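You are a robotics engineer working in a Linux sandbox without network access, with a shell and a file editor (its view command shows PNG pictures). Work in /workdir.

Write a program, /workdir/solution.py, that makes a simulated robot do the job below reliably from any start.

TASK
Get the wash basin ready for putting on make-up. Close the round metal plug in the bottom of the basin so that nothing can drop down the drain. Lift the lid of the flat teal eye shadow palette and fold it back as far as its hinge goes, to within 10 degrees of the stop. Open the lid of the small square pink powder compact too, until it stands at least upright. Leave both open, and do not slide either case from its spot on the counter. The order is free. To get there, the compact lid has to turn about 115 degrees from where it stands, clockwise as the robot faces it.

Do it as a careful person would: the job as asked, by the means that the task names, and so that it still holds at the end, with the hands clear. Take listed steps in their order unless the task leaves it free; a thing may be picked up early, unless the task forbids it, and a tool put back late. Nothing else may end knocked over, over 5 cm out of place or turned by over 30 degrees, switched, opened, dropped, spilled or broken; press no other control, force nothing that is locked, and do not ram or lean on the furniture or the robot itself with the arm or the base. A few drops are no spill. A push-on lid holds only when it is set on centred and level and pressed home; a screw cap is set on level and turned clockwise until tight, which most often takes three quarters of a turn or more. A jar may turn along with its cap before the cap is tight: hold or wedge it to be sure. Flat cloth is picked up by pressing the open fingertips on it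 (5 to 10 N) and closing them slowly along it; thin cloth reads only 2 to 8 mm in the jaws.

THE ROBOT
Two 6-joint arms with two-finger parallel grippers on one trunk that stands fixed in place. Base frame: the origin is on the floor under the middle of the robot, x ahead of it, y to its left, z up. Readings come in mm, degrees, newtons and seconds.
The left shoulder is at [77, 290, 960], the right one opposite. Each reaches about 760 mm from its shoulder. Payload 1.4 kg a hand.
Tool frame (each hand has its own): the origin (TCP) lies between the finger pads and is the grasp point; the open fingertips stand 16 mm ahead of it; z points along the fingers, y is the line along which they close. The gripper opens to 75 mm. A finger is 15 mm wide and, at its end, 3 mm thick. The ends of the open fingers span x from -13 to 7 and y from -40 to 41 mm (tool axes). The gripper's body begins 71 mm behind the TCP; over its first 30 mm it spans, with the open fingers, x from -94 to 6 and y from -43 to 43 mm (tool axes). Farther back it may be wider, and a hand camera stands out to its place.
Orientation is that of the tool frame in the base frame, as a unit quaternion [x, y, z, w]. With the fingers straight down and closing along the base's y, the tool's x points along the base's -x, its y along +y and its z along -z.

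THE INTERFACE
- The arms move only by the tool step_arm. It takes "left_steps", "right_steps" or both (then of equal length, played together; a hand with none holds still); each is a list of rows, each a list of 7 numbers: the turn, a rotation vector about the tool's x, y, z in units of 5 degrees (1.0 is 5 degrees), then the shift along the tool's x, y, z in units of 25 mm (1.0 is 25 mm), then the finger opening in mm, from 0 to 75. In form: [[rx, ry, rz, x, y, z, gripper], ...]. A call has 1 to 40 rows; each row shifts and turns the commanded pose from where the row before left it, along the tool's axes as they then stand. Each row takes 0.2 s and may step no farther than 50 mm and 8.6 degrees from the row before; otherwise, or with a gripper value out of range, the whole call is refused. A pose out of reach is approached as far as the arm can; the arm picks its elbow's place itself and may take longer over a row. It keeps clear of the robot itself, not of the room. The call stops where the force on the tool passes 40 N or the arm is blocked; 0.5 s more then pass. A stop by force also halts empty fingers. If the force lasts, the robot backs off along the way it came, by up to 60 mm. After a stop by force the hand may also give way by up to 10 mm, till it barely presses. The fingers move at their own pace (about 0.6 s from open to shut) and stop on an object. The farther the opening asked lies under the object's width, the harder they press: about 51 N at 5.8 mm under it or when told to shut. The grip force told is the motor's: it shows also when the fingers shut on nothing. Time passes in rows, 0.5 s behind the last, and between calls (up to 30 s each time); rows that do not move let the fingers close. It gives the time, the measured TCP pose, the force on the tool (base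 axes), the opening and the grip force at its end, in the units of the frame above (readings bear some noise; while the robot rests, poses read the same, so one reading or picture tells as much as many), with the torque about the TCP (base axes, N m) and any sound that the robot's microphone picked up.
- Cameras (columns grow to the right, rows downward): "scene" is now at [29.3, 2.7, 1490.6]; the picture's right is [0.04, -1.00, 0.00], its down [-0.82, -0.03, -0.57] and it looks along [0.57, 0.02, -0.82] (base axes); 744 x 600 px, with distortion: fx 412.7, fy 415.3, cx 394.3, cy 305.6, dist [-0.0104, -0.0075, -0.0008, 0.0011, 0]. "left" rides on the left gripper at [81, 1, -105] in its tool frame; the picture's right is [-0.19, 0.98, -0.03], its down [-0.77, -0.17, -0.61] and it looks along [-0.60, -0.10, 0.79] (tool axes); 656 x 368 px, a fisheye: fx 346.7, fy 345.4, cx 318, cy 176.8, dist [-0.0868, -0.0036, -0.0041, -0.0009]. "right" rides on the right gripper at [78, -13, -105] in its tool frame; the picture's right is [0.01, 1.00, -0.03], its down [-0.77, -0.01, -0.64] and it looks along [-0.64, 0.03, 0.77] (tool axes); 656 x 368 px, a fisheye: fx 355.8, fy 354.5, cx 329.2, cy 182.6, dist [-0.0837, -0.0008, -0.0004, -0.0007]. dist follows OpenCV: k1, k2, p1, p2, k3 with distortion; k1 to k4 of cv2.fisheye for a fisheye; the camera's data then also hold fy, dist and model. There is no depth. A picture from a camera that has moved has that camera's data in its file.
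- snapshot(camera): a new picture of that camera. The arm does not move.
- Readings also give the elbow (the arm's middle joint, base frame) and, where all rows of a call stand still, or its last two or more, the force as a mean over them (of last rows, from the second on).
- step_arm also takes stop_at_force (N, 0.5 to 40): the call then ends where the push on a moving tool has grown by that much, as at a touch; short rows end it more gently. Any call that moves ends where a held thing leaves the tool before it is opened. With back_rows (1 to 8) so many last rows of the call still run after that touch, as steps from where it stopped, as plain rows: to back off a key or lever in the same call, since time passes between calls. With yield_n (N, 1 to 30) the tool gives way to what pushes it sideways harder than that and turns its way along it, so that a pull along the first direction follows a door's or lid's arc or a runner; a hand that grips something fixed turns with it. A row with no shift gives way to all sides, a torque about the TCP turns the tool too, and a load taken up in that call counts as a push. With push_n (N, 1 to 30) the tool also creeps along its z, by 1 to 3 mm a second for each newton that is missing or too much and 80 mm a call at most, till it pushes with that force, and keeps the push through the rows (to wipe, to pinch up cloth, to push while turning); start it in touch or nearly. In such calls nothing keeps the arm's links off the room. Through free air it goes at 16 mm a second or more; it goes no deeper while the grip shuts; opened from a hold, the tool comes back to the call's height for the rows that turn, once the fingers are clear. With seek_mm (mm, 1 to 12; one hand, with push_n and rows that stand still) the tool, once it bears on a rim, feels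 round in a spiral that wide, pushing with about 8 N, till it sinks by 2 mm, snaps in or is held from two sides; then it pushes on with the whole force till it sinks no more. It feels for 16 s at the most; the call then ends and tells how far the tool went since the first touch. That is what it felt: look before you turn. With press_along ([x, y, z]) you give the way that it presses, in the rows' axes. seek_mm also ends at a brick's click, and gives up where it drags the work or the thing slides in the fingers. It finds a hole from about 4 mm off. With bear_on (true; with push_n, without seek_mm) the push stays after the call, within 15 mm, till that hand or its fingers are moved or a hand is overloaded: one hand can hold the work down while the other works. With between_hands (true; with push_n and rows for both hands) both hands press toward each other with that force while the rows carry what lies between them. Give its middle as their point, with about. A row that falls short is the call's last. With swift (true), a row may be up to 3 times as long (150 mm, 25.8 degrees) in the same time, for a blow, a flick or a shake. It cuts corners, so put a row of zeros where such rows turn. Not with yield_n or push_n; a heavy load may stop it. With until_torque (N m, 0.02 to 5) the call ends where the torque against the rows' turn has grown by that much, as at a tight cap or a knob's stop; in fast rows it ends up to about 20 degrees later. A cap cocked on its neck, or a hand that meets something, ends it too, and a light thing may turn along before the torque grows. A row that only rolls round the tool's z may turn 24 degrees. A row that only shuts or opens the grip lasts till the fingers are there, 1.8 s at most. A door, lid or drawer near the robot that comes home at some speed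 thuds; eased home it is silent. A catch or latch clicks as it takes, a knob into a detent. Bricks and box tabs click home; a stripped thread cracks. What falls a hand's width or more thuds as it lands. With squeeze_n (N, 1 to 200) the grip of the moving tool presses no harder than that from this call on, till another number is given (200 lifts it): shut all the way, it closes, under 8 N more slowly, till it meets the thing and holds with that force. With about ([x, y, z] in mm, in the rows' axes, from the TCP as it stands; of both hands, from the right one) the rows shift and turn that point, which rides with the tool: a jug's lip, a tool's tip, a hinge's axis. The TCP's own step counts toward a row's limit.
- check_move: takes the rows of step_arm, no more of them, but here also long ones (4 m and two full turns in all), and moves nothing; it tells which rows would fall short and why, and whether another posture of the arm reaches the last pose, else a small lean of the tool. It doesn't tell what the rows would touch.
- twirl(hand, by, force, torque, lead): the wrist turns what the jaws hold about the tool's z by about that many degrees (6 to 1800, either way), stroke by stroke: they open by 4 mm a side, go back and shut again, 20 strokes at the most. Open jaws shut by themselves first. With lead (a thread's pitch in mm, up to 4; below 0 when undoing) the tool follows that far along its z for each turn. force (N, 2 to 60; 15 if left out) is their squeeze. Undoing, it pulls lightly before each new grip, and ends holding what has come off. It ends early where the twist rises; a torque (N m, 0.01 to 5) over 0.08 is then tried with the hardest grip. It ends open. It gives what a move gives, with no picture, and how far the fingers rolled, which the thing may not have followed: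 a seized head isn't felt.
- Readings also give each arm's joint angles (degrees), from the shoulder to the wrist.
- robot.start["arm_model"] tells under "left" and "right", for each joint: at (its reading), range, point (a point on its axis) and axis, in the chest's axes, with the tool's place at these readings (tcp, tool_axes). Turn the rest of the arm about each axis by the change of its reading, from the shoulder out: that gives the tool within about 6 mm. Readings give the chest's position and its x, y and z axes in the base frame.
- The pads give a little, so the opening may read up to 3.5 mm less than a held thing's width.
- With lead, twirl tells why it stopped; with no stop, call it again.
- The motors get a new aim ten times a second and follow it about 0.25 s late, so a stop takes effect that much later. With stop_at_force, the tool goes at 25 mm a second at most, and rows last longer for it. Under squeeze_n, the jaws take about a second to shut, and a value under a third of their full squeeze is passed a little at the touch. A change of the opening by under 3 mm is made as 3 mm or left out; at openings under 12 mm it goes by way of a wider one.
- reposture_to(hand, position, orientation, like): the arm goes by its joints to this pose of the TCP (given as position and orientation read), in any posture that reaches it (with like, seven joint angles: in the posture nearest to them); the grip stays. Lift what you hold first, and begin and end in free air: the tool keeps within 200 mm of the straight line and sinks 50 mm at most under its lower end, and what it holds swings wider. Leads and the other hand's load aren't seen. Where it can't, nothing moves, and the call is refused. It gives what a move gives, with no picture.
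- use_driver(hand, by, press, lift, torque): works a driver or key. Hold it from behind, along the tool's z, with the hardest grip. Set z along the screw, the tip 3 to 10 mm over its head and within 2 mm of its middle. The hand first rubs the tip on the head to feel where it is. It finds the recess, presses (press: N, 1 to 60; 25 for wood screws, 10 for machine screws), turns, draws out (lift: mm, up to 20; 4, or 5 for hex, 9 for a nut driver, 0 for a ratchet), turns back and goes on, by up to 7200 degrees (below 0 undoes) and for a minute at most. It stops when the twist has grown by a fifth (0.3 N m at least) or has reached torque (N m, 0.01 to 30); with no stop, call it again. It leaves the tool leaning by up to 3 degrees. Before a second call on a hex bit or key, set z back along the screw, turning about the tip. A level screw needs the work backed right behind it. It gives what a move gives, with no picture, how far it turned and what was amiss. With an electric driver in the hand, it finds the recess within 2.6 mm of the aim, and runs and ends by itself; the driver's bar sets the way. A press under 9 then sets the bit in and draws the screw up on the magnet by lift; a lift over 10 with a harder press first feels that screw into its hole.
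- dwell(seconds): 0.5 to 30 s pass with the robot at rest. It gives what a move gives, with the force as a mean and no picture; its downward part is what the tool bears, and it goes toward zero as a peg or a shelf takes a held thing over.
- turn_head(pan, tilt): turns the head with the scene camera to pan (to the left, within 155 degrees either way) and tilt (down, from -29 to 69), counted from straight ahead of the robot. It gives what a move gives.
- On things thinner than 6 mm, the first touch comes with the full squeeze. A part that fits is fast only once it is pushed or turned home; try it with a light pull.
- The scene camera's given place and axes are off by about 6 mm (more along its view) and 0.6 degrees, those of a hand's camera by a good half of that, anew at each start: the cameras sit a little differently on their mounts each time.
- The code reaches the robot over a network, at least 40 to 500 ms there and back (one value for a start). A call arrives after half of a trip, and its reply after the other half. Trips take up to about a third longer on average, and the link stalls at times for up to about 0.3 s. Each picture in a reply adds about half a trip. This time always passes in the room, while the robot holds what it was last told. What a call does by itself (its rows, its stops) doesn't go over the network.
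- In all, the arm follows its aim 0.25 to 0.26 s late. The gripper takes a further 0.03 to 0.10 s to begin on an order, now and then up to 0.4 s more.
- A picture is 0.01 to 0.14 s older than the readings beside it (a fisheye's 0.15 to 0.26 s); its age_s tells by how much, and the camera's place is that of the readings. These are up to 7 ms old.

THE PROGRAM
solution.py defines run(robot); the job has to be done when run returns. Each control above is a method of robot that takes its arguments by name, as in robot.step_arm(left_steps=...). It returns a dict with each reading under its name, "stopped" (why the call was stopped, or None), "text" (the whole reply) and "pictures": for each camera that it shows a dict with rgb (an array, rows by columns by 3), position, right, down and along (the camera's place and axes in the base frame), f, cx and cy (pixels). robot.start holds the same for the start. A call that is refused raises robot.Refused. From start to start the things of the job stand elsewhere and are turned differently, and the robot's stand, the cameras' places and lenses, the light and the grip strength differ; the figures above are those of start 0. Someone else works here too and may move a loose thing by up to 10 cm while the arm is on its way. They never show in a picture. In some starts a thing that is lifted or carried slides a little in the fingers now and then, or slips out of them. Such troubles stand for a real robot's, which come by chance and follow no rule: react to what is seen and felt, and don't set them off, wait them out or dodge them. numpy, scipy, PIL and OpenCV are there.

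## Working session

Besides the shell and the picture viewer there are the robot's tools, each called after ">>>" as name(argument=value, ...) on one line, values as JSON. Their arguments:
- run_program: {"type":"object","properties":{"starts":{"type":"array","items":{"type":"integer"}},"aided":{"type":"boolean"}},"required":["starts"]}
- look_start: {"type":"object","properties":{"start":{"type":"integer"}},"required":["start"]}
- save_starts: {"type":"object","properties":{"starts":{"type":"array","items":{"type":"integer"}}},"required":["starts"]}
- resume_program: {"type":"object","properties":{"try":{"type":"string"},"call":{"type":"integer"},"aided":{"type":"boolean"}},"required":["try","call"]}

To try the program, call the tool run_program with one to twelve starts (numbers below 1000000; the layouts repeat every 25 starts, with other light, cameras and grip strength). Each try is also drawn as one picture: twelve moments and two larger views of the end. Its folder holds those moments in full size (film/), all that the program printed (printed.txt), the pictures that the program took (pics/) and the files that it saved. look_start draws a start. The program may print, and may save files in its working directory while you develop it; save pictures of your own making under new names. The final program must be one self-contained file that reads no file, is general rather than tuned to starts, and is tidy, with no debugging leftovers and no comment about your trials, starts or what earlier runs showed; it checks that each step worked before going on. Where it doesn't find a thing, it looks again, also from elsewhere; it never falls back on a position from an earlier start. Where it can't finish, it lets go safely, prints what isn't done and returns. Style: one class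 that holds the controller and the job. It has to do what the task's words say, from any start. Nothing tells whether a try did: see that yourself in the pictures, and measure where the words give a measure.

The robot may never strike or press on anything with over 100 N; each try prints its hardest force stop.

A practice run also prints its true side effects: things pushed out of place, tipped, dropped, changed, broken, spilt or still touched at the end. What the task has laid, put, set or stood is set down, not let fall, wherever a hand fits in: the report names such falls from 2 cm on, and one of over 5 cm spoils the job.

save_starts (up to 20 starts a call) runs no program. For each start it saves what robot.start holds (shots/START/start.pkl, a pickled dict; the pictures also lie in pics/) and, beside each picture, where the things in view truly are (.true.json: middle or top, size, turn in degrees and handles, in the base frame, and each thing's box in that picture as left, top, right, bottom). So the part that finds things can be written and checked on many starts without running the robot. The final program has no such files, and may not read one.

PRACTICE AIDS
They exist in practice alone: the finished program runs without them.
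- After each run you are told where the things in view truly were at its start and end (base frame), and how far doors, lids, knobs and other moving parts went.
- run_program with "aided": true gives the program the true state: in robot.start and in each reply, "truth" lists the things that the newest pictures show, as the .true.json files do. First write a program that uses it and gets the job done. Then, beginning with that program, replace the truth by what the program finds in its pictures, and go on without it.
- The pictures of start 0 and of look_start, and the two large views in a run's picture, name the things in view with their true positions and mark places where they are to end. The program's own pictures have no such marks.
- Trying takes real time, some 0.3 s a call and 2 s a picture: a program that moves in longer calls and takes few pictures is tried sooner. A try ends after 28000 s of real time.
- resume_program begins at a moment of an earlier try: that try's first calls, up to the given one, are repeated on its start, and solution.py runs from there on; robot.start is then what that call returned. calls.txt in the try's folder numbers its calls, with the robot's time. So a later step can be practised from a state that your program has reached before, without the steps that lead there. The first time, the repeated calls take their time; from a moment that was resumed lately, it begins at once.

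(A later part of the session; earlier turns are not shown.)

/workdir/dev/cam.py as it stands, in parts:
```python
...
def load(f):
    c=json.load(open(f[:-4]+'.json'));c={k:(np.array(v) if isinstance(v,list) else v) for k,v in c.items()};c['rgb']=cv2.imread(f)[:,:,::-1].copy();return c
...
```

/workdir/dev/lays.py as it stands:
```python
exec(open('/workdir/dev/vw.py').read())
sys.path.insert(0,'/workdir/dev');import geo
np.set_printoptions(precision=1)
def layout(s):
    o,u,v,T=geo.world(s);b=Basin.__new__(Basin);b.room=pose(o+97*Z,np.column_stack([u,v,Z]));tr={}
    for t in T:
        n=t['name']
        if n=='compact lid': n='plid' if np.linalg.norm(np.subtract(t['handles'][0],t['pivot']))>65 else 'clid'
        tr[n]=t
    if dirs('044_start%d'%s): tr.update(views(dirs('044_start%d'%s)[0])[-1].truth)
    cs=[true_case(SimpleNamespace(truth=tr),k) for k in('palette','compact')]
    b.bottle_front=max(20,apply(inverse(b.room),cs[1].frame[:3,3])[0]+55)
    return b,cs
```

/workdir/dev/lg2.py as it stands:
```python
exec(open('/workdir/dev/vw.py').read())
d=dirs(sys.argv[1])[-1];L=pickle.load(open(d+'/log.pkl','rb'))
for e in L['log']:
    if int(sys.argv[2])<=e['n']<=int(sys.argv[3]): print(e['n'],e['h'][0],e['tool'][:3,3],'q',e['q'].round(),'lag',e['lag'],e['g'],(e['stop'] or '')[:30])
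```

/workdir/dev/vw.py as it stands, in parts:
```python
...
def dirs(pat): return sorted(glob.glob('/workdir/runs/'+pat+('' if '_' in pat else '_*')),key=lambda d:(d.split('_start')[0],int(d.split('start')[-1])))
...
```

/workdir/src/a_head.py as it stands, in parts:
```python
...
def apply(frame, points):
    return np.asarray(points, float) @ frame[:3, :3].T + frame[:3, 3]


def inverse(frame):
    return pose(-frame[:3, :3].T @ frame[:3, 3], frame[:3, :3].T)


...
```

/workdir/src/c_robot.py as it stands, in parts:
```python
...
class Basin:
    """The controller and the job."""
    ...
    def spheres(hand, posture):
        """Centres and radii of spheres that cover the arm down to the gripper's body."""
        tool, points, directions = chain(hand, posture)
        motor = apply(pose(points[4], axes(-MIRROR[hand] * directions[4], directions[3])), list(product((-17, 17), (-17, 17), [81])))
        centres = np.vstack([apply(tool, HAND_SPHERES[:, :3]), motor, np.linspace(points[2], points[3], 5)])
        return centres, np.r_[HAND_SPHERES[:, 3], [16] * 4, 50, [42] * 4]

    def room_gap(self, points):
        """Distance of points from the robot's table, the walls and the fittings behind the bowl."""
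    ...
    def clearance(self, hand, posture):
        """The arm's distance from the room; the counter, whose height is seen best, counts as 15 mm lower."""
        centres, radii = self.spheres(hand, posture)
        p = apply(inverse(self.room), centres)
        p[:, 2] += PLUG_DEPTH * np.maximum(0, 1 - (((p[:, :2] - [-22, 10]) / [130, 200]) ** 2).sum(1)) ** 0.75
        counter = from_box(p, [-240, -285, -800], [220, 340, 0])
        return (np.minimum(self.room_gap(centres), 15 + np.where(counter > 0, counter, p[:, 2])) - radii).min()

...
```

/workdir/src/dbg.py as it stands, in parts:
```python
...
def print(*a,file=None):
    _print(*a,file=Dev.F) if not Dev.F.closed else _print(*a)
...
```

>>> run_program(starts=[3,4,5,11,18,20], aided=true)

```text
start 3: the program ran to its end; ended at 829 s after 438 calls; force stops 3, the hardest at 44 N; side effects: none; picture: runs/078_start3/film.png
truly, at the start (base frame, mm): basin stopper middle [691.0, -33.0, 695.0], slid to 14.0 (shut 0.0, open 14.0); compact lid middle [635.0, 243.0, 810.0], turned to -0.0 degrees (shut 0.0, open 115.0); compact lid middle [493.0, -217.0, 809.0], turned to -0.0 degrees (shut 0.0, open 115.0); powder compact middle [494.0, -217.0, 799.0], turned -104.0 degrees; bathroom light switch middle [436.0, 309.0, 1198.0], turned to 50.0 degrees (shut 0.0, open 50.0); fan switch middle [488.0, 307.0, 1188.0], turned to -0.0 degrees (shut 0.0, open 50.0); tip-out tray middle [491.0, 15.0, 660.0], turned to -0.0 degrees (shut 0.0, open 40.0); eye shadow palette middle [636.0, 243.0, 800.0], turned -82.0 degrees
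truly, at the end (base frame, mm): basin stopper middle [691.0, -33.0, 681.0], slid to 0.0 (shut 0.0, open 14.0); compact lid middle [660.0, 245.0, 836.0], turned to 49.5 degrees (shut 0.0, open 115.0); compact lid middle [534.0, -230.0, 834.0], turned to 102.5 degrees (shut 0.0, open 115.0); bathroom light switch middle [436.0, 309.0, 1198.0], turned to 50.0 degrees (shut 0.0, open 50.0); fan switch middle [488.0, 307.0, 1188.0], turned to -0.0 degrees (shut 0.0, open 50.0)
truly, parts that move: basin stopper slides from 0 (shut) to 14 (open) mm: 14 at the start, -0 to 14 on the way, 0 at the end; compact lid turns from 0 (shut) to 115 (open) degrees: -0 at the start, -0 to -0 on the way, -0 at the end; compact lid turns from 0 (shut) to 115 (open) degrees: -0 at the start, -0 to -0 on the way, -0 at the end; bathroom light switch turns from 0 (shut) to 50 (open) degrees: 50 at the start, 50 to 50 on the way, 50 at the end; fan switch turns from 0 (shut) to 50 (open) degrees: -0 at the start, -0 to -0 on the way, -0 at the end; tip-out tray turns from 0 (shut) to 40 (open) degrees: -0 at the start, -0 to -0 on the way, -0 at the end; compact lid turns from 0 (shut) to 115 (open) degrees: -0 at the start, -0 to -0 on the way, -0 at the end; hot basin tap turns from 0 (shut) to 120 (open) degrees: 0 at the start, 0 to 0 on the way, 0 at the end

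start 4: the program ran to its end; ended at 622 s after 378 calls; force stops 0; side effects: none; picture: runs/078_start4/film.png
truly, at the start (base frame, mm): basin stopper middle [586.0, -1.0, 710.0], slid to 14.0 (shut 0.0, open 14.0); compact lid middle [631.0, 307.0, 824.0], turned to -0.0 degrees (shut 0.0, open 115.0); compact lid middle [320.0, -63.0, 822.0], turned to -0.0 degrees (shut 0.0, open 115.0); body lotion pump middle [171.0, -654.0, 954.0], slid to -0.0 (shut 0.0, open 12.0); framed picture middle [230.0, -708.0, 930.0], turned -130.0 degrees; body lotion bottle middle [179.0, -653.0, 849.0], turned -142.0 degrees; sprayer trigger middle [316.0, -438.0, 695.0], turned to -0.0 degrees (shut 0.0, open 9.0); bidet sprayer middle [349.0, -453.0, 674.0], turned 140.0 degrees; flush lever middle [193.0, -456.0, 695.0], turned to -0.0 degrees (shut 0.0, open 32.0); bath soap box middle [573.0, -279.0, 1065.0], turned -130.0 degrees; soap pump middle [527.0, -197.0, 982.0], slid to -0.0 (shut 0.0, open 12.0); soap bottle middle [524.0, -204.0, 885.0], turned -150.0 degrees; powder compact middle [320.0, -62.0, 813.0], turned -5.0 degrees; tip-out tray middle [458.0, 160.0, 675.0], turned to -0.0 degrees (shut 0.0, open 40.0); tank lid middle [166.0, -664.0, 748.0], turned 140.0 degrees; eye shadow palette middle [631.0, 307.0, 814.0], turned 149.0 degrees
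truly, at the end (base frame, mm): basin stopper middle [586.0, -1.0, 696.0], slid to -0.0 (shut 0.0, open 14.0); compact lid middle [608.0, 257.0, 853.0], turned to 114.9 degrees (shut 0.0, open 115.0); compact lid middle [323.0, -25.0, 842.0], turned to 115.0 degrees (shut 0.0, open 115.0); bathroom light switch middle [594.0, 426.0, 1212.0], turned to 50.0 degrees (shut 0.0, open 50.0); fan switch middle [634.0, 392.0, 1203.0], turned to -0.0 degrees (shut 0.0, open 50.0); toothbrush middle [656.0, -214.0, 1140.0], turned -40.0 degrees; bath soap box middle [573.0, -279.0, 1065.0], turned -130.0 degrees; small rubber duck middle [609.0, -221.0, 1068.0], turned -160.0 degrees; soap pump middle [527.0, -197.0, 982.0], slid to -0.0 (shut 0.0, open 12.0); right mirror door middle [533.0, -259.0, 1738.0], slid to 0.0 (shut 0.0, open 225.0)
truly, parts that move: basin stopper slides from 0 (shut) to 14 (open) mm: 14 at the start, -0 to 14 on the way, -0 at the end; compact lid turns from 0 (shut) to 115 (open) degrees: -0 at the start, -0 to -0 on the way, -0 at the end; compact lid turns from 0 (shut) to 115 (open) degrees: -0 at the start, -0 to -0 on the way, -0 at the end; body lotion pump slides from 0 (shut) to 12 (open) mm: -0 at the start, -0 to -0 on the way, -0 at the end; sprayer trigger turns from 0 (shut) to 9 (open) degrees: -0 at the start, -0 to -0 on the way, -0 at the end; flush lever turns from 0 (shut) to 32 (open) degrees: -0 at the start, -0 to -0 on the way, -0 at the end; soap pump slides from 0 (shut) to 12 (open) mm: -0 at the start, -0 to -0 on the way, -0 at the end; tip-out tray turns from 0 (shut) to 40 (open) degrees: -0 at the start, -0 to -0 on the way, -0 at the end

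start 5: the program ran to its end; ended at 1169 s after 559 calls; force stops 0; side effects: none; picture: runs/078_start5/film.png
truly, at the start (base frame, mm): basin stopper middle [613.0, -42.0, 701.0], slid to 14.0 (shut 0.0, open 14.0); compact lid middle [751.0, 192.0, 816.0], turned to -0.0 degrees (shut 0.0, open 115.0); compact lid middle [317.0, -76.0, 814.0], turned to -0.0 degrees (shut 0.0, open 115.0); powder compact middle [318.0, -75.0, 805.0], turned -54.0 degrees; tip-out tray middle [492.0, 125.0, 666.0], turned to -0.0 degrees (shut 0.0, open 40.0); soap pump middle [585.0, -295.0, 973.0], slid to -0.0 (shut 0.0, open 12.0); soap bottle middle [579.0, -300.0, 876.0], turned -169.0 degrees; bath soap box middle [588.0, -319.0, 1056.0], turned -133.0 degrees; small rubber duck middle [626.0, -263.0, 1059.0], turned -163.0 degrees
truly, at the end (base frame, mm): basin stopper middle [613.0, -42.0, 687.0], slid to 0.0 (shut 0.0, open 14.0); compact lid middle [812.0, 181.0, 848.0], turned to 90.8 degrees (shut 0.0, open 115.0); compact lid middle [352.0, -50.0, 836.0], turned to 115.0 degrees (shut 0.0, open 115.0); bathroom light switch middle [640.0, 385.0, 1204.0], turned to 50.0 degrees (shut 0.0, open 50.0); toothbrush middle [673.0, -258.0, 1131.0], turned -43.0 degrees; fan switch middle [678.0, 349.0, 1194.0], turned to -0.0 degrees (shut 0.0, open 50.0); bath soap box middle [588.0, -319.0, 1056.0], turned -133.0 degrees; small rubber duck middle [626.0, -263.0, 1059.0], turned -163.0 degrees; right mirror door middle [549.0, -297.0, 1729.0], slid to 0.0 (shut 0.0, open 225.0)
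truly, parts that move: basin stopper slides from 0 (shut) to 14 (open) mm: 14 at the start, -0 to 14 on the way, 0 at the end; compact lid turns from 0 (shut) to 115 (open) degrees: -0 at the start, -0 to -0 on the way, -0 at the end; compact lid turns from 0 (shut) to 115 (open) degrees: -0 at the start, -0 to -0 on the way, -0 at the end; tip-out tray turns from 0 (shut) to 40 (open) degrees: -0 at the start, -0 to -0 on the way, -0 at the end; soap pump slides from 0 (shut) to 12 (open) mm: -0 at the start, -0 to -0 on the way, -0 at the end; bathroom light switch turns from 0 (shut) to 50 (open) degrees: 50 at the start, 50 to 50 on the way, 50 at the end; fan switch turns from 0 (shut) to 50 (open) degrees: -0 at the start, -0 to -0 on the way, -0 at the end; right mirror door slides from 0 (shut) to 225 (open) mm: 0 at the start, 0 to 0 on the way, 0 at the end

start 11: the program ran to its end; ended at 742 s after 403 calls; force stops 0; side effects: none; picture: runs/078_start11/film.png
truly, at the start (base frame, mm): basin stopper middle [495.0, 409.0, 706.0], slid to 14.0 (shut 0.0, open 14.0); compact lid middle [454.0, 684.0, 819.0], turned to -0.0 degrees (shut 0.0, open 115.0); compact lid middle [473.0, 177.0, 818.0], turned to -0.0 degrees (shut 0.0, open 115.0); flush lever middle [522.0, -191.0, 690.0], turned to -0.0 degrees (shut 0.0, open 32.0); body lotion bottle middle [646.0, -344.0, 849.0], turned -99.0 degrees; body lotion pump middle [641.0, -350.0, 953.0], slid to -0.0 (shut 0.0, open 12.0); tank lid middle [644.0, -361.0, 745.0], turned -177.0 degrees; framed picture middle [721.0, -349.0, 929.0], turned -87.0 degrees; sprayer trigger middle [599.0, -94.0, 690.0], turned to -0.0 degrees (shut 0.0, open 9.0); powder compact middle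 [473.0, 176.0, 809.0], turned 108.0 degrees; tip-out tray middle [291.0, 438.0, 670.0], turned to -0.0 degrees (shut 0.0, open 40.0); bidet sprayer middle [630.0, -75.0, 670.0], turned -163.0 degrees; soap pump middle [631.0, 218.0, 978.0], slid to -0.0 (shut 0.0, open 12.0); fan switch middle [260.0, 728.0, 1199.0], turned to -0.0 degrees (shut 0.0, open 50.0); bathroom light switch middle [208.0, 725.0, 1208.0], turned to 50.0 degrees (shut 0.0, open 50.0); small rubber duck middle [663.0, 265.0, 1064.0], turned -117.0 degrees
truly, at the end (base frame, mm): basin stopper middle [495.0, 409.0, 692.0], slid to 0.0 (shut 0.0, open 14.0); compact lid middle [447.0, 639.0, 847.0], turned to 115.0 degrees (shut 0.0, open 115.0); compact lid middle [437.0, 165.0, 836.0], turned to 115.0 degrees (shut 0.0, open 115.0); toothbrush middle [692.0, 302.0, 1135.0], turned 3.0 degrees; small rubber duck middle [663.0, 265.0, 1064.0], turned -117.0 degrees
truly, parts that move: basin stopper slides from 0 (shut) to 14 (open) mm: 14 at the start, 0 to 14 on the way, 0 at the end; compact lid turns from 0 (shut) to 115 (open) degrees: -0 at the start, -0 to -0 on the way, -0 at the end; compact lid turns from 0 (shut) to 115 (open) degrees: -0 at the start, -0 to -0 on the way, 0 at the end; flush lever turns from 0 (shut) to 32 (open) degrees: -0 at the start, -0 to -0 on the way, -0 at the end; body lotion pump slides from 0 (shut) to 12 (open) mm: -0 at the start, -0 to -0 on the way, -0 at the end; sprayer trigger turns from 0 (shut) to 9 (open) degrees: -0 at the start, -0 to -0 on the way, -0 at the end; tip-out tray turns from 0 (shut) to 40 (open) degrees: -0 at the start, -0 to -0 on the way, -0 at the end; soap pump slides from 0 (shut) to 12 (open) mm: -0 at the start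, -0 to -0 on the way, -0 at the end

start 18: the program ran to its end; ended at 802 s after 474 calls; force stops 0; side effects: none; picture: runs/078_start18/film.png
truly, at the start (base frame, mm): basin stopper middle [552.0, -23.0, 710.0], slid to 14.0 (shut 0.0, open 14.0); compact lid middle [314.0, -96.0, 822.0], turned to -0.0 degrees (shut 0.0, open 115.0); powder compact middle [315.0, -96.0, 813.0], turned -102.0 degrees; soap pump middle [468.0, -222.0, 982.0], slid to -0.0 (shut 0.0, open 12.0); soap bottle middle [462.0, -226.0, 885.0], turned -173.0 degrees; bath soap box middle [507.0, -298.0, 1065.0], turned -137.0 degrees; small rubber duck middle [548.0, -244.0, 1068.0], turned -167.0 degrees; tip-out tray middle [444.0, 152.0, 674.0], turned to -0.0 degrees (shut 0.0, open 40.0); toothbrush middle [596.0, -243.0, 1140.0], turned -47.0 degrees; cold basin tap middle [595.0, -192.0, 856.0], turned to 0.0 degrees (shut 0.0, open 120.0)
truly, at the end (base frame, mm): basin stopper middle [552.0, -23.0, 696.0], slid to 0.0 (shut 0.0, open 14.0); compact lid middle [699.0, 136.0, 856.0], turned to 115.0 degrees (shut 0.0, open 115.0); compact lid middle [352.0, -108.0, 842.0], turned to 115.0 degrees (shut 0.0, open 115.0); toothbrush middle [596.0, -243.0, 1140.0], turned -47.0 degrees; bath soap box middle [507.0, -298.0, 1065.0], turned -137.0 degrees; small rubber duck middle [548.0, -244.0, 1068.0], turned -167.0 degrees; bathroom light switch middle [611.0, 400.0, 1212.0], turned to 50.0 degrees (shut 0.0, open 50.0); soap pump middle [468.0, -222.0, 982.0], slid to -0.0 (shut 0.0, open 12.0); fan switch middle [646.0, 362.0, 1203.0], turned to -0.0 degrees (shut 0.0, open 50.0); right mirror door middle [469.0, -273.0, 1738.0], slid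 to 0.0 (shut 0.0, open 225.0)
truly, parts that move: basin stopper slides from 0 (shut) to 14 (open) mm: 14 at the start, -0 to 14 on the way, 0 at the end; compact lid turns from 0 (shut) to 115 (open) degrees: -0 at the start, -0 to -0 on the way, -0 at the end; soap pump slides from 0 (shut) to 12 (open) mm: -0 at the start, -0 to -0 on the way, -0 at the end; tip-out tray turns from 0 (shut) to 40 (open) degrees: -0 at the start, -0 to -0 on the way, -0 at the end; cold basin tap turns from 0 (shut) to 120 (open) degrees: 0 at the start, 0 to 0 on the way, 0 at the end; bathroom light switch turns from 0 (shut) to 50 (open) degrees: 50 at the start, 50 to 50 on the way, 50 at the end; fan switch turns from 0 (shut) to 50 (open) degrees: -0 at the start, -0 to -0 on the way, -0 at the end; compact lid turns from 0 (shut) to 115 (open) degrees: -0 at the start, -0 to -0 on the way, -0 at the end

start 20: the program ran to its end; ended at 792 s after 479 calls; force stops 0; side effects: none; picture: runs/078_start20/film.png
truly, at the start (base frame, mm): basin stopper middle [558.0, -75.0, 695.0], slid to 14.0 (shut 0.0, open 14.0); compact lid middle [651.0, 222.0, 808.0], turned to -0.0 degrees (shut 0.0, open 115.0); compact lid middle [282.0, -99.0, 806.0], turned to -0.0 degrees (shut 0.0, open 115.0); bath soap box middle [509.0, -349.0, 1049.0], turned -138.0 degrees; soap pump middle [473.0, -282.0, 967.0], slid to -0.0 (shut 0.0, open 12.0); soap bottle middle [467.0, -286.0, 869.0], turned -173.0 degrees; small rubber duck middle [551.0, -296.0, 1053.0], turned -168.0 degrees; sprayer trigger middle [232.0, -472.0, 679.0], turned to -0.0 degrees (shut 0.0, open 9.0); framed picture middle [111.0, -728.0, 915.0], turned -138.0 degrees; bidet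 sprayer middle [263.0, -492.0, 659.0], turned 132.0 degrees; body lotion bottle middle [68.0, -667.0, 834.0], turned -150.0 degrees; flush lever middle [108.0, -474.0, 679.0], turned to -0.0 degrees (shut 0.0, open 32.0); tip-out tray middle [452.0, 101.0, 659.0], turned to -0.0 degrees (shut 0.0, open 40.0); eye shadow palette middle [651.0, 222.0, 798.0], turned 173.0 degrees; powder compact middle [282.0, -100.0, 797.0], turned 129.0 degrees; toothbrush middle [599.0, -296.0, 1124.0], turned -48.0 degrees
truly, at the end (base frame, mm): basin stopper middle [558.0, -75.0, 681.0], slid to 0.0 (shut 0.0, open 14.0); compact lid middle [650.0, 168.0, 837.0], turned to 115.0 degrees (shut 0.0, open 115.0); compact lid middle [252.0, -128.0, 825.0], turned to 114.9 degrees (shut 0.0, open 115.0); bathroom light switch middle [623.0, 347.0, 1197.0], turned to 50.0 degrees (shut 0.0, open 50.0); fan switch middle [658.0, 308.0, 1188.0], turned to -0.0 degrees (shut 0.0, open 50.0); toothbrush middle [599.0, -296.0, 1124.0], turned -48.0 degrees; right mirror door middle [471.0, -324.0, 1722.0], slid to 0.0 (shut 0.0, open 225.0); bath soap box middle [509.0, -349.0, 1049.0], turned -138.0 degrees; small rubber duck middle [551.0, -296.0, 1053.0], turned -168.0 degrees; soap pump middle [473.0, -282.0, 967.0], slid to -0.0 (shut 0.0, open 12.0)
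truly, parts that move: basin stopper slides from 0 (shut) to 14 (open) mm: 14 at the start, -0 to 14 on the way, 0 at the end; compact lid turns from 0 (shut) to 115 (open) degrees: -0 at the start, -0 to -0 on the way, -0 at the end; compact lid turns from 0 (shut) to 115 (open) degrees: -0 at the start, -0 to -0 on the way, -0 at the end; soap pump slides from 0 (shut) to 12 (open) mm: -0 at the start, -0 to -0 on the way, -0 at the end; sprayer trigger turns from 0 (shut) to 9 (open) degrees: -0 at the start, -0 to -0 on the way, -0 at the end; flush lever turns from 0 (shut) to 32 (open) degrees: -0 at the start, -0 to -0 on the way, -0 at the end; tip-out tray turns from 0 (shut) to 40 (open) degrees: -0 at the start, -0 to -0 on the way, -0 at the end; bathroom light switch turns from 0 (shut) to 50 (open) degrees: 50 at the start, 50 to 50 on the way, 50 at the end
```

```bash
cd /workdir; dev/tr 078 | grep -v "^ROOM\|^PRESS\|^DROP" | cut -c1-150
```

```text
== runs/078_start11 403 742.1 s step_arm
SETTING (0, 0, -1) 119 25
Trying again, as the lid doesn't stand as expected.
Trying again, as the lid doesn't stand as expected.
DOWN compact 119
SEEN compact lid 113 [2. 2.] -1.0 true 115 off [3. 3. 0.] yaw 1
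AT [0. 0.] 0.0 true -0 off [0. 0. 0.] yaw 0
  PLAN 39 cost 17 [-62. -18.] to [  9. -10.] 20.0
AT [0. 0.] 0.0 true -0 off [0. 0. 0.] yaw 0
  PLAN -54 cost 23 [34. 33.] to [ -3. -15.] -18.0
AT [12. -6.] 12.0 true -0 off [10. -7.  1.] yaw 13
  PLAN 29.0 cost 15 [61. 18.] to [-5.  4.] 41.0
SETTING (0, 0, -1) 119 25
DOWN palette 119
SEEN palette lid 117 [10.  7.] 7.0 true 115 off [8. 2. 0.] yaw 1
== runs/078_start18 474 801.5 s step_arm
SETTING (0, -55, 1) 119 16
DOWN compact 119
SEEN compact lid 112 [-1. -1.] -3.0 true 115 off [-2. -1.  0.] yaw -4
AT [0. 0.] 0.0 true -0 off [0. 0. 0.] yaw 0
  PLAN 64 cost 47 [-69. -21.] to [ -9. -17.] 32.0
AT [0. 0.] 0.0 true -0 off [0. 0. 0.] yaw 0
  PLAN -69 cost 51 [ 69. -21.] to [-6. 13.] -23.0
Trying again: opening the palette, as the left camera has lost the palette.
AT [-7.  4.] 20.0 true -0 off [-6.  3.  0.] yaw 19
  PLAN 44 cost 22 [-69. -21.] to [ -9. -18.] 56.0
AT [-7.  4.] 20.0 true -0 off [-6.  3.  0.] yaw 19
  PLAN -89 cost 73 [ 69. -21.] to [-19.  17.] -10.0
AT [  1. -11.] 35.0 true -0 off [  1. -10.   0.] yaw 34
  PLAN 29.0 cost 33 [-69. -20.] to [  0. -14.] 40.0
AT [  2. -12.] 35.0 true -0 off [  3. -12.   0.] yaw 34
  PLAN 29.0 cost 35 [-69. -20.] to [  2. -15.] 40.0
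AT [  3. -13.] 36.0 true -0 off [  2. -14.   0.] yaw 35
  PLAN 29.0 cost 34 [-38.  37.] to [-11. -20.] 55.0
SETTING (0, 0, -1) 130 -3
DOWN palette 130
SEEN palette lid 117 [-4. -3.] 2.0 true 115 off [-5. -1.  0.] yaw -1
== runs/078_start20 479 792.1 s step_arm
SETTING (0, 5, -1) 53 -20
DOWN compact 53
SEEN compact lid 43 [ 2. -1.] -1.0 true 45 off [ 3. -1.  0.] yaw 0
SPREAD
  WAY [ 0.  16.3 14.5] [  8.7 -55.7 -82.6] 67.82565912555177 score 24
SEEN compact lid 113 [-0. -4.] 0.0 true 115 off [ 1. -3.  0.] yaw 1
SETTING (0, 40, -1) 119 21
Trying again, as the right fingers don't get round the palette.
DOWN palette 119
SEEN palette lid 114 [7. 1.] -0.0 true 115 off [5. 1. 0.] yaw 0
== runs/078_start3 438 829.2 s step_arm
SETTING (0, 60, -1) 103 13
DOWN compact 103
SEEN compact lid 100 [ 3. -3.] -1.0 true 102 off [ 2. -3.  0.] yaw -1
AT [0. 0.] 0.0 true -0 off [0. 0. 0.] yaw 0
  PLAN 69 cost 94 [-36.  35.] to [19.  1.] 23.0
AT [0. 0.] 0.0 true -0 off [0. 0. 0.] yaw 0
  PLAN -44 cost 31 [-20. -35.] to [-18.  -6.] -15.0
AT [-25.  -5.] -10.0 true -0 off [-26.  -5.   1.] yaw -10
  PLAN -34.0 cost 34 [20. 35.] to [-11.  -3.] -21.0
AT [-16.  -4.] -16.0 true -0 off [-18.  -4.   1.] yaw -16
  PLAN -29.0 cost 27 [19. 35.] to [-4. -3.] -25.0
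AT [ 1. -6.] -27.0 true -0 off [-1. -5.  1.] yaw -27
  PLAN -19.0 cost 11 [-65.  19.] to [-2.  6.] -46.0
SETTING (0, 20, 1) 53 -20
Trying again, as the left camera has lost the palette.
DOWN palette 53
SEEN palette lid 48 [11. -1.] 0.0 true 50 off [10. -1.  0.] yaw -1
SPREAD
  WAY [-53.7  -4.9  15.3] [  0.  -64.3 -76.6] 74.0 score -0
416 TEXT stopped in row 4 (left hand): the force on the tool passed its limit at 44 N (the readings are from after the stop); the commanded pose is no
Trying again: opening the palette, as the left arm is in something's way.
SEEN palette lid 48 [11. -1.] 0.0 true 50 off [10. -1.  0.] yaw -1
SPREAD
  WAY [-53.7  -4.9  15.3] [  0.  -64.3 -76.6] 74.0 score -0
425 TEXT stopped in row 4 (left hand): the force on the tool passed its limit at 42 N (the readings are from after the stop); the commanded pose is no
Trying again: opening the palette, as the left arm is in something's way.
SEEN palette lid 48 [11. -1.] 0.0 true 50 off [10. -1.  0.] yaw -1
SPREAD
  WAY [-53.7  -4.9  15.3] [  0.  -64.3 -76.6] 74.0 score -0
434 TEXT stopped in row 4 (left hand): the force on the tool passed its limit at 44 N (the readings are from after the stop); the commanded pose is no
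Not done: opening the palette, as the left arm is in something's way.
== runs/078_start4 378 622.0 s step_arm
SETTING (0, 5, 1) 119 24
DOWN compact 119
SEEN compact lid 112 [-2. -2.] -2.0 true 115 off [-3. -3.  0.] yaw -2
AT [0. 0.] 0.0 true -0 off [0. 0. 0.] yaw 0
  PLAN 14 cost 12 [ 56. -38.] to [2. 4.] 7.0
AT [0. 0.] 0.0 true -0 off [0. 0. 0.] yaw 0
  PLAN -89 cost 39 [39. 38.] to [-11. -20.] -30.0
SETTING (0, 15, -1) 119 24
DOWN palette 119
SEEN palette lid 117 [6. 1.] 2.0 true 115 off [ 6. -2.  0.] yaw 0
== runs/078_start5 559 1168.3 s step_arm
SETTING (0, -15, 1) 119 24
DOWN compact 119
SEEN compact lid 112 [-2.  1.] -2.0 true 115 off [-2.  1.  0.] yaw -1
AT [0. 0.] 0.0 true -0 off [0. 0. 0.] yaw 0
  PLAN 74 cost 52 [67. 20.] to [-11. -20.] 37.0
AT [0. 0.] 0.0 true -0 off [0. 0. 0.] yaw 0
  PLAN -59 cost 42 [-67.  20.] to [-3.  5.] -10.0
AT [0. 3.] -1.0 true -0 off [0. 3. 0.] yaw -1
  PLAN -54.0 cost 50 [-67.  20.] to [-2.  8.] -10.0
AT [0. 6.] -3.0 true -0 off [-1.  6.  0.] yaw -3
  PLAN -54.0 cost 63 [-67.  20.] to [-2. 12.] -12.0
AT [-4. 10.] -7.0 true -0 off [-4. 10.  0.] yaw -7
  PLAN -49.0 cost 53 [-53. -36.] to [-14.  14.] -23.0
AT [-13.  15.] -17.0 true -0 off [-13.  15.   0.] yaw -17
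  PLAN -39.0 cost 44 [20. 36.] to [11.  8.] -36.0
AT [11.  3.] -35.0 true -0 off [11.  3.  0.] yaw -35
  PLAN -24.0 cost 23 [-36. -36.] to [-4. 15.] -59.0
347 TEXT left hand out of reach, approached as far as the arm can: row 10 (row 10: the arm is stretched; short by 5.0 mm and 0.0 degrees)
SETTING (0, 15, -1) 45 -54
409 TEXT stopped in row 6 (left hand): the held thing left the tool; the commanded pose is now the measured one
Trying again, as the palette has slipped from a hand.
Trying again, as the left hand has missed the palette.
Trying again, as the lid doesn't stand as expected.
DOWN palette 45
SEEN palette lid 40 [10. -6.] -1.0 true 42 off [ 9. -6. -1.] yaw -1
SPREAD
  WAY [-54.9   4.1  32.5] [ 17.4 -93.7 -30.4] 0 score -68
SEEN palette lid 90 [ 22. -17.] 15.0 true 91 off [ 21. -16.  -1.] yaw 15
Trying again: opening the palette, as the palette is out of the fingers' reach.
SEEN palette lid 91 [ 22. -17.] 15.0 true 91 off [ 21. -16.  -1.] yaw 15
Trying again: opening the palette, as the palette is out of the fingers' reach.
SEEN palette lid 90 [ 22. -17.] 15.0 true 91 off [ 21. -16.  -1.] yaw 15
Not done: opening the palette, as the palette is out of the fingers' reach.
```

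```bash
cd /workdir; dev/tr 078_start3 all | sed -n '/DOWN palette/,/Trying/p' | cut -c1-130; python dev/lg2.py 078_start3 408 419 | cut -c1-200; ls runs/078_start3/film | head -20; cat dev/vw.py | head -30
```

```text
DOWN palette 53
413 s sup 0.79 k1.011 L48 [ 2.9 10.6  0. ] y [ 0 57  0] False 49.5
SEEN palette lid 48 [11. -1.] 0.0 true 50 off [10. -1.  0.] yaw -1
MARK spread413 413 773.4
SPREAD
  WAY [-53.7  -4.9  15.3] [  0.  -64.3 -76.6] 74.0 score -0
415 l sup 0.89 k1.011 L45 [ -8.1  72.9 138.7] y [ -3 -35  45] 74.9 49.5
416 TEXT stopped in row 4 (left hand): the force on the tool passed its limit at 44 N (the readings are from after the stop); the 
Trying again: opening the palette, as the left arm is in something's way.
408 l [642.3 230.3 867. ] q [ 20.  59.  60.  29. 126. -65.] lag [-1.2  1.1 -0.2  0.9  2.9 -0.9] 5.4 
409 l [641.3 247.2 868.3] q [ 19.  59.  60.  29. 129. -65.] lag [-0.1  1.  -0.8  1.3  0.5 -0.4] 40.3 
410 l [591.7 251.  908.9] q [ 20.  45.  76.  30. 130. -63.] lag [ 0.4 -0.3 -0.4  0.7  0.3 -0.1] 40.3 
411 l [ 347.9  182.  1359.3] q [ 12. -33.  97.  10.  71.  -1.] lag [-0.3  0.9 -0.4 -0.5 -0.9  0.6] 40.3 
412 r [ 353.8 -180.6 1359. ] q [ 11. -32.  97.   9.  69.   1.] lag [ 0.7 -0.2 -0.1  0.6  0.8 -0.7] 74.9 
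414 l [580.1 235.1 959.2] q [ 18.  25.  97.  13. 110. -73.] lag [-6.2  4.   0.5  2.3 -6.6 -0.9] 74.9 
416 l [575.7 235.7 945.7] q [ 18.  29.  91.  22. 111. -71.] lag [ 0. -0.  0. -0. -0.  0.] 0.0 stopped in row 4 (left hand): 
417 l [576.8 231.  943.9] q [ 18.  28.  91.  22. 109. -72.] lag [-0.   0.2 -0.6  0.9  1.7  0.6] 74.9 
418 l [556.5 215.3 973.2] q [ 18.  22.  91.  29. 101. -72.] lag [-0.6 -2.5 -2.   4.   9.9  0.3] 74.9 
419 l [ 358.9  203.3 1359.6] q [  2. -31.  97.   7.  59.   6.] lag [10.5 -0.8 -0.4  3.  10.8 -5.6] 74.9 
00_0s.png
01_34s.png
02_63s.png
03_116s.png
04_172s.png
05_246s.png
06_330s.png
07_427s.png
08_523s.png
09_657s.png
10_774s.png
11_829s.png
import glob,pickle,sys
exec(''.join(open(f).read() for f in sorted(glob.glob('/workdir/src/[a-z]_*.py'))))
np.set_printoptions(precision=1,suppress=True,linewidth=200)
def dirs(pat): return sorted(glob.glob('/workdir/runs/'+pat+('' if '_' in pat else '_*')),key=lambda d:(d.split('_start')[0],int(d.split('start')[-1])))
def views(d):
    out=[SimpleNamespace(**v) for v in pickle.load(open(d+'/views.pkl','rb'))]
    for v in out: v.rgb=v.rgb.astype(np.float32);v.tag=d.split('start')[-1]+':'+str(v.n)
    return out
def pix(v,P): return project(v,apply(inverse(v.camera),P))
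def bgr(v): return np.ascontiguousarray(v.rgb[...,::-1].astype(np.uint8))
def crop(im,c,w,h,s=1):
    M=np.array([[s,0,w/2-s*c[0]],[0,s,h/2-s*c[1]]],float);return cv2.warpAffine(im,M,(w,h),flags=cv2.INTER_CUBIC),M
def dots(im,uv,col=(0,0,255),M=None,r=1):
    for p in np.reshape(uv,(-1,2)):
        if M is not None: p=M@np.r_[p,1]
        if np.abs(p).max()<5000: cv2.circle(im,(int(round(p[0])),int(round(p[1]))),r,col,-1)
def sheet(ims,cols,tags=None,out='/workdir/dev/t.png'):
    ims=[i.copy() for i in ims]
    for i,t in zip(ims,tags or []): cv2.putText(i,str(t),(3,14),0,.5,(0,0,255),1)
    while len(ims)%cols: ims.append(ims[0]*0)
    cv2.imwrite(out,np.vstack([np.hstack(ims[i:i+cols]) for i in range(0,len(ims),cols)]))
def true_case(v,kind):
    t=v.truth[kind[0]+'lid'];c=np.array(t['centre'],float);a=unit(np.array(t['axis'])*[1,1,0])
    s=v.truth.get('powder compact' if kind=='compact' else 'eye shadow palette',{}).get('size')
    k=s[0]/CASE_SIZE[kind][0] if s else 1
    return SimpleNamespace(kind=kind,scale=k,lid=0,frame=pose(c-15.4*k*Z,axes(Z,a)))
def show_fit(v,c,w=390,h=300,s=1.5):
    P=outline(v,c)[1];im,M=crop(bgr(v),(P.min(0)+P.max(0))/2,w,h,s);dots(im,P[::2],M=M,r=1);return im
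```

View /workdir/runs/078_start3/film.png

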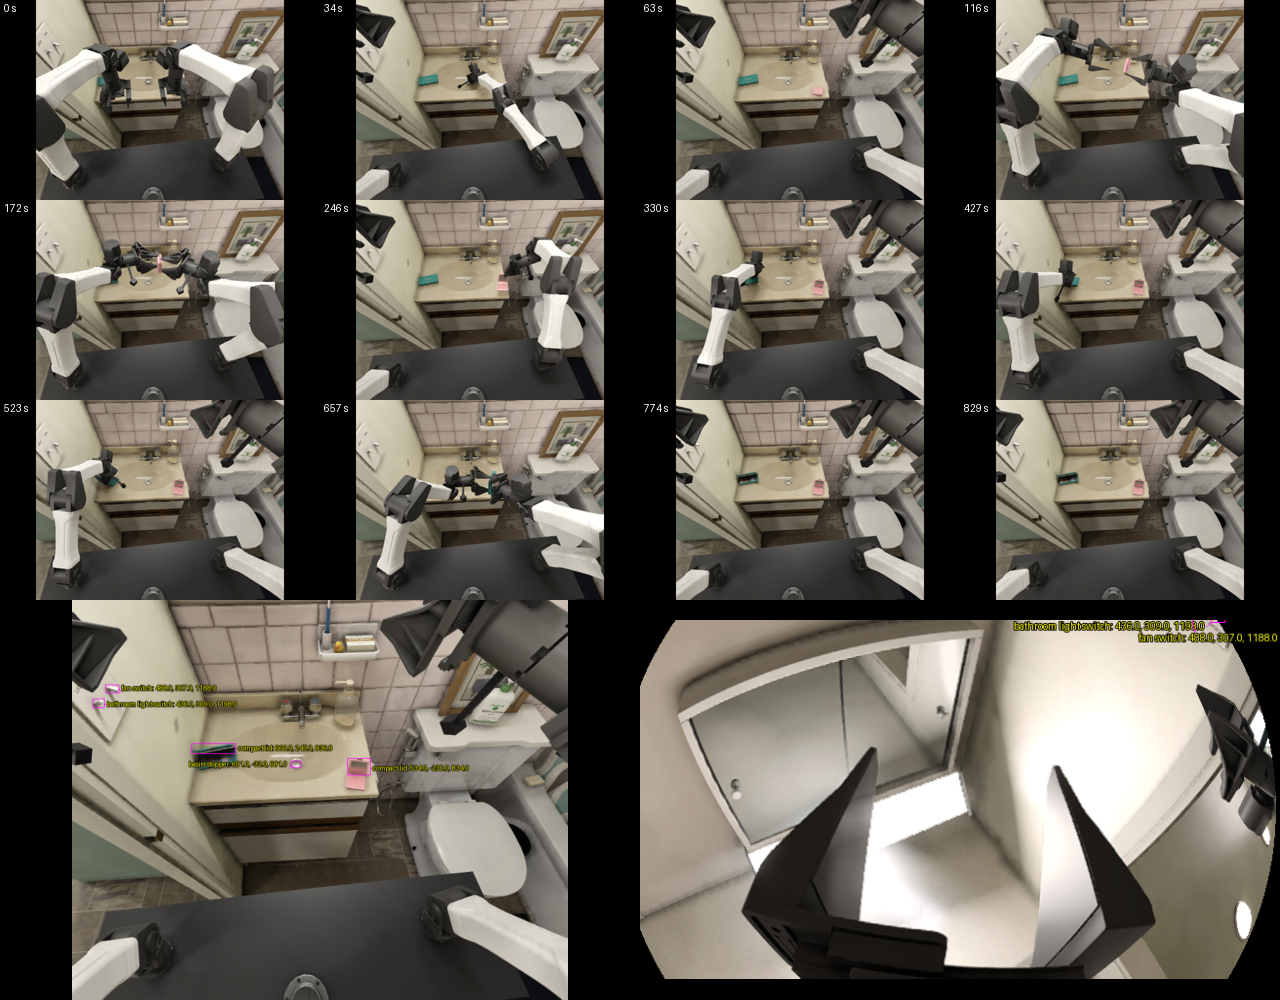

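```bash
cd /workdir; cat dev/o16.py | head -40; cat > dev/cl.py <<'P'
exec(open('/workdir/dev/vw.py').read())
d=dirs(sys.argv[1])[-1];L=pickle.load(open(d+'/log.pkl','rb'))
b=Basin.__new__(Basin);b.__dict__.update(pickle.loads(list(L['marks'].values())[-1][1]))
for e in L['log']:
    if int(sys.argv[2])<=e['n']<=int(sys.argv[3]):
        c,r=b.spheres(e['h'],e['q']);g=b.room_gap(c)-r;i=g.argmin()
        print(e['n'],e['h'][0],'q',e['q'].round(),'clear %.0f aim %.0f'%(b.clearance(e['h'],e['q']),b.clearance(e['h'],e['q']+e['lag'])),i,apply(inverse(b.room),c[i]))
P
python dev/cl.py 078_start3 406 419; dev/tr 078_start3 | grep ROOM
```

```text
exec(open('/workdir/dev/lays.py').read())
for s in range(25):
    b,cs=layout(s);b.held={};o=''
    for c in cs:
        l,g=max(([b.best_grip(c.frame,b.lifting_grips(c),[h]) if c.kind=='compact' else SimpleNamespace(score=0),b.best_grip(c.frame,b.setting_grips(c),[h])] for h in HANDS),key=lambda p:p[0].score+p[1].score)
        p=b.best_grip(c.frame,b.spreading_grips(changed(c,lid=min(g.lid,85))))
        o+=' | %s set %4.0f %3d spread %4.0f %s'%(g.hand[0],g.score,g.lid,p.score,p.score>-999 and (p.hand[0],'open' if p.openings[-1] else 'push'))
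    print('%2d'%s,o,flush=True)
406 l q [ 20.  56.  60.  33. 126. -65.] clear 40 aim 33 9 [-157.7  277.9  181.9]
407 l q [ 20.  58.  59.  31. 126. -65.] clear 40 aim 31 9 [-152.5  278.   166.7]
408 l q [ 20.  59.  60.  29. 126. -65.] clear 41 aim 30 9 [-151.2  277.5  160.2]
409 l q [ 19.  59.  60.  29. 129. -65.] clear 31 aim 30 9 [-154.2  287.   162.2]
410 l q [ 20.  45.  76.  30. 130. -63.] clear 31 aim 35 9 [-201.4  286.6  205.4]
411 l q [ 12. -33.  97.  10.  71.  -1.] clear -20 aim -18 14 [-760.9  309.5  381.6]
412 r q [ 11. -32.  97.   9.  69.   1.] clear 212 aim 212 14 [-723.1 -339.   384.4]
414 l q [ 18.  25.  97.  13. 110. -73.] clear -0 aim -44 9 [-211.4  318.5  232.9]
416 l q [ 18.  29.  91.  22. 111. -71.] clear 4 aim 4 9 [-209.1  314.   231. ]
417 l q [ 18.  28.  91.  22. 109. -72.] clear 5 aim 4 9 [-206.3  313.3  227.8]
418 l q [ 18.  22.  91.  29. 101. -72.] clear 5 aim -8 9 [-215.1  312.8  253.1]
419 l q [  2. -31.  97.   7.  59.   6.] clear 3 aim -18 14 [-755.8  286.5  385.8]
ROOM [-8.5 10.   8. ] -0.1
```

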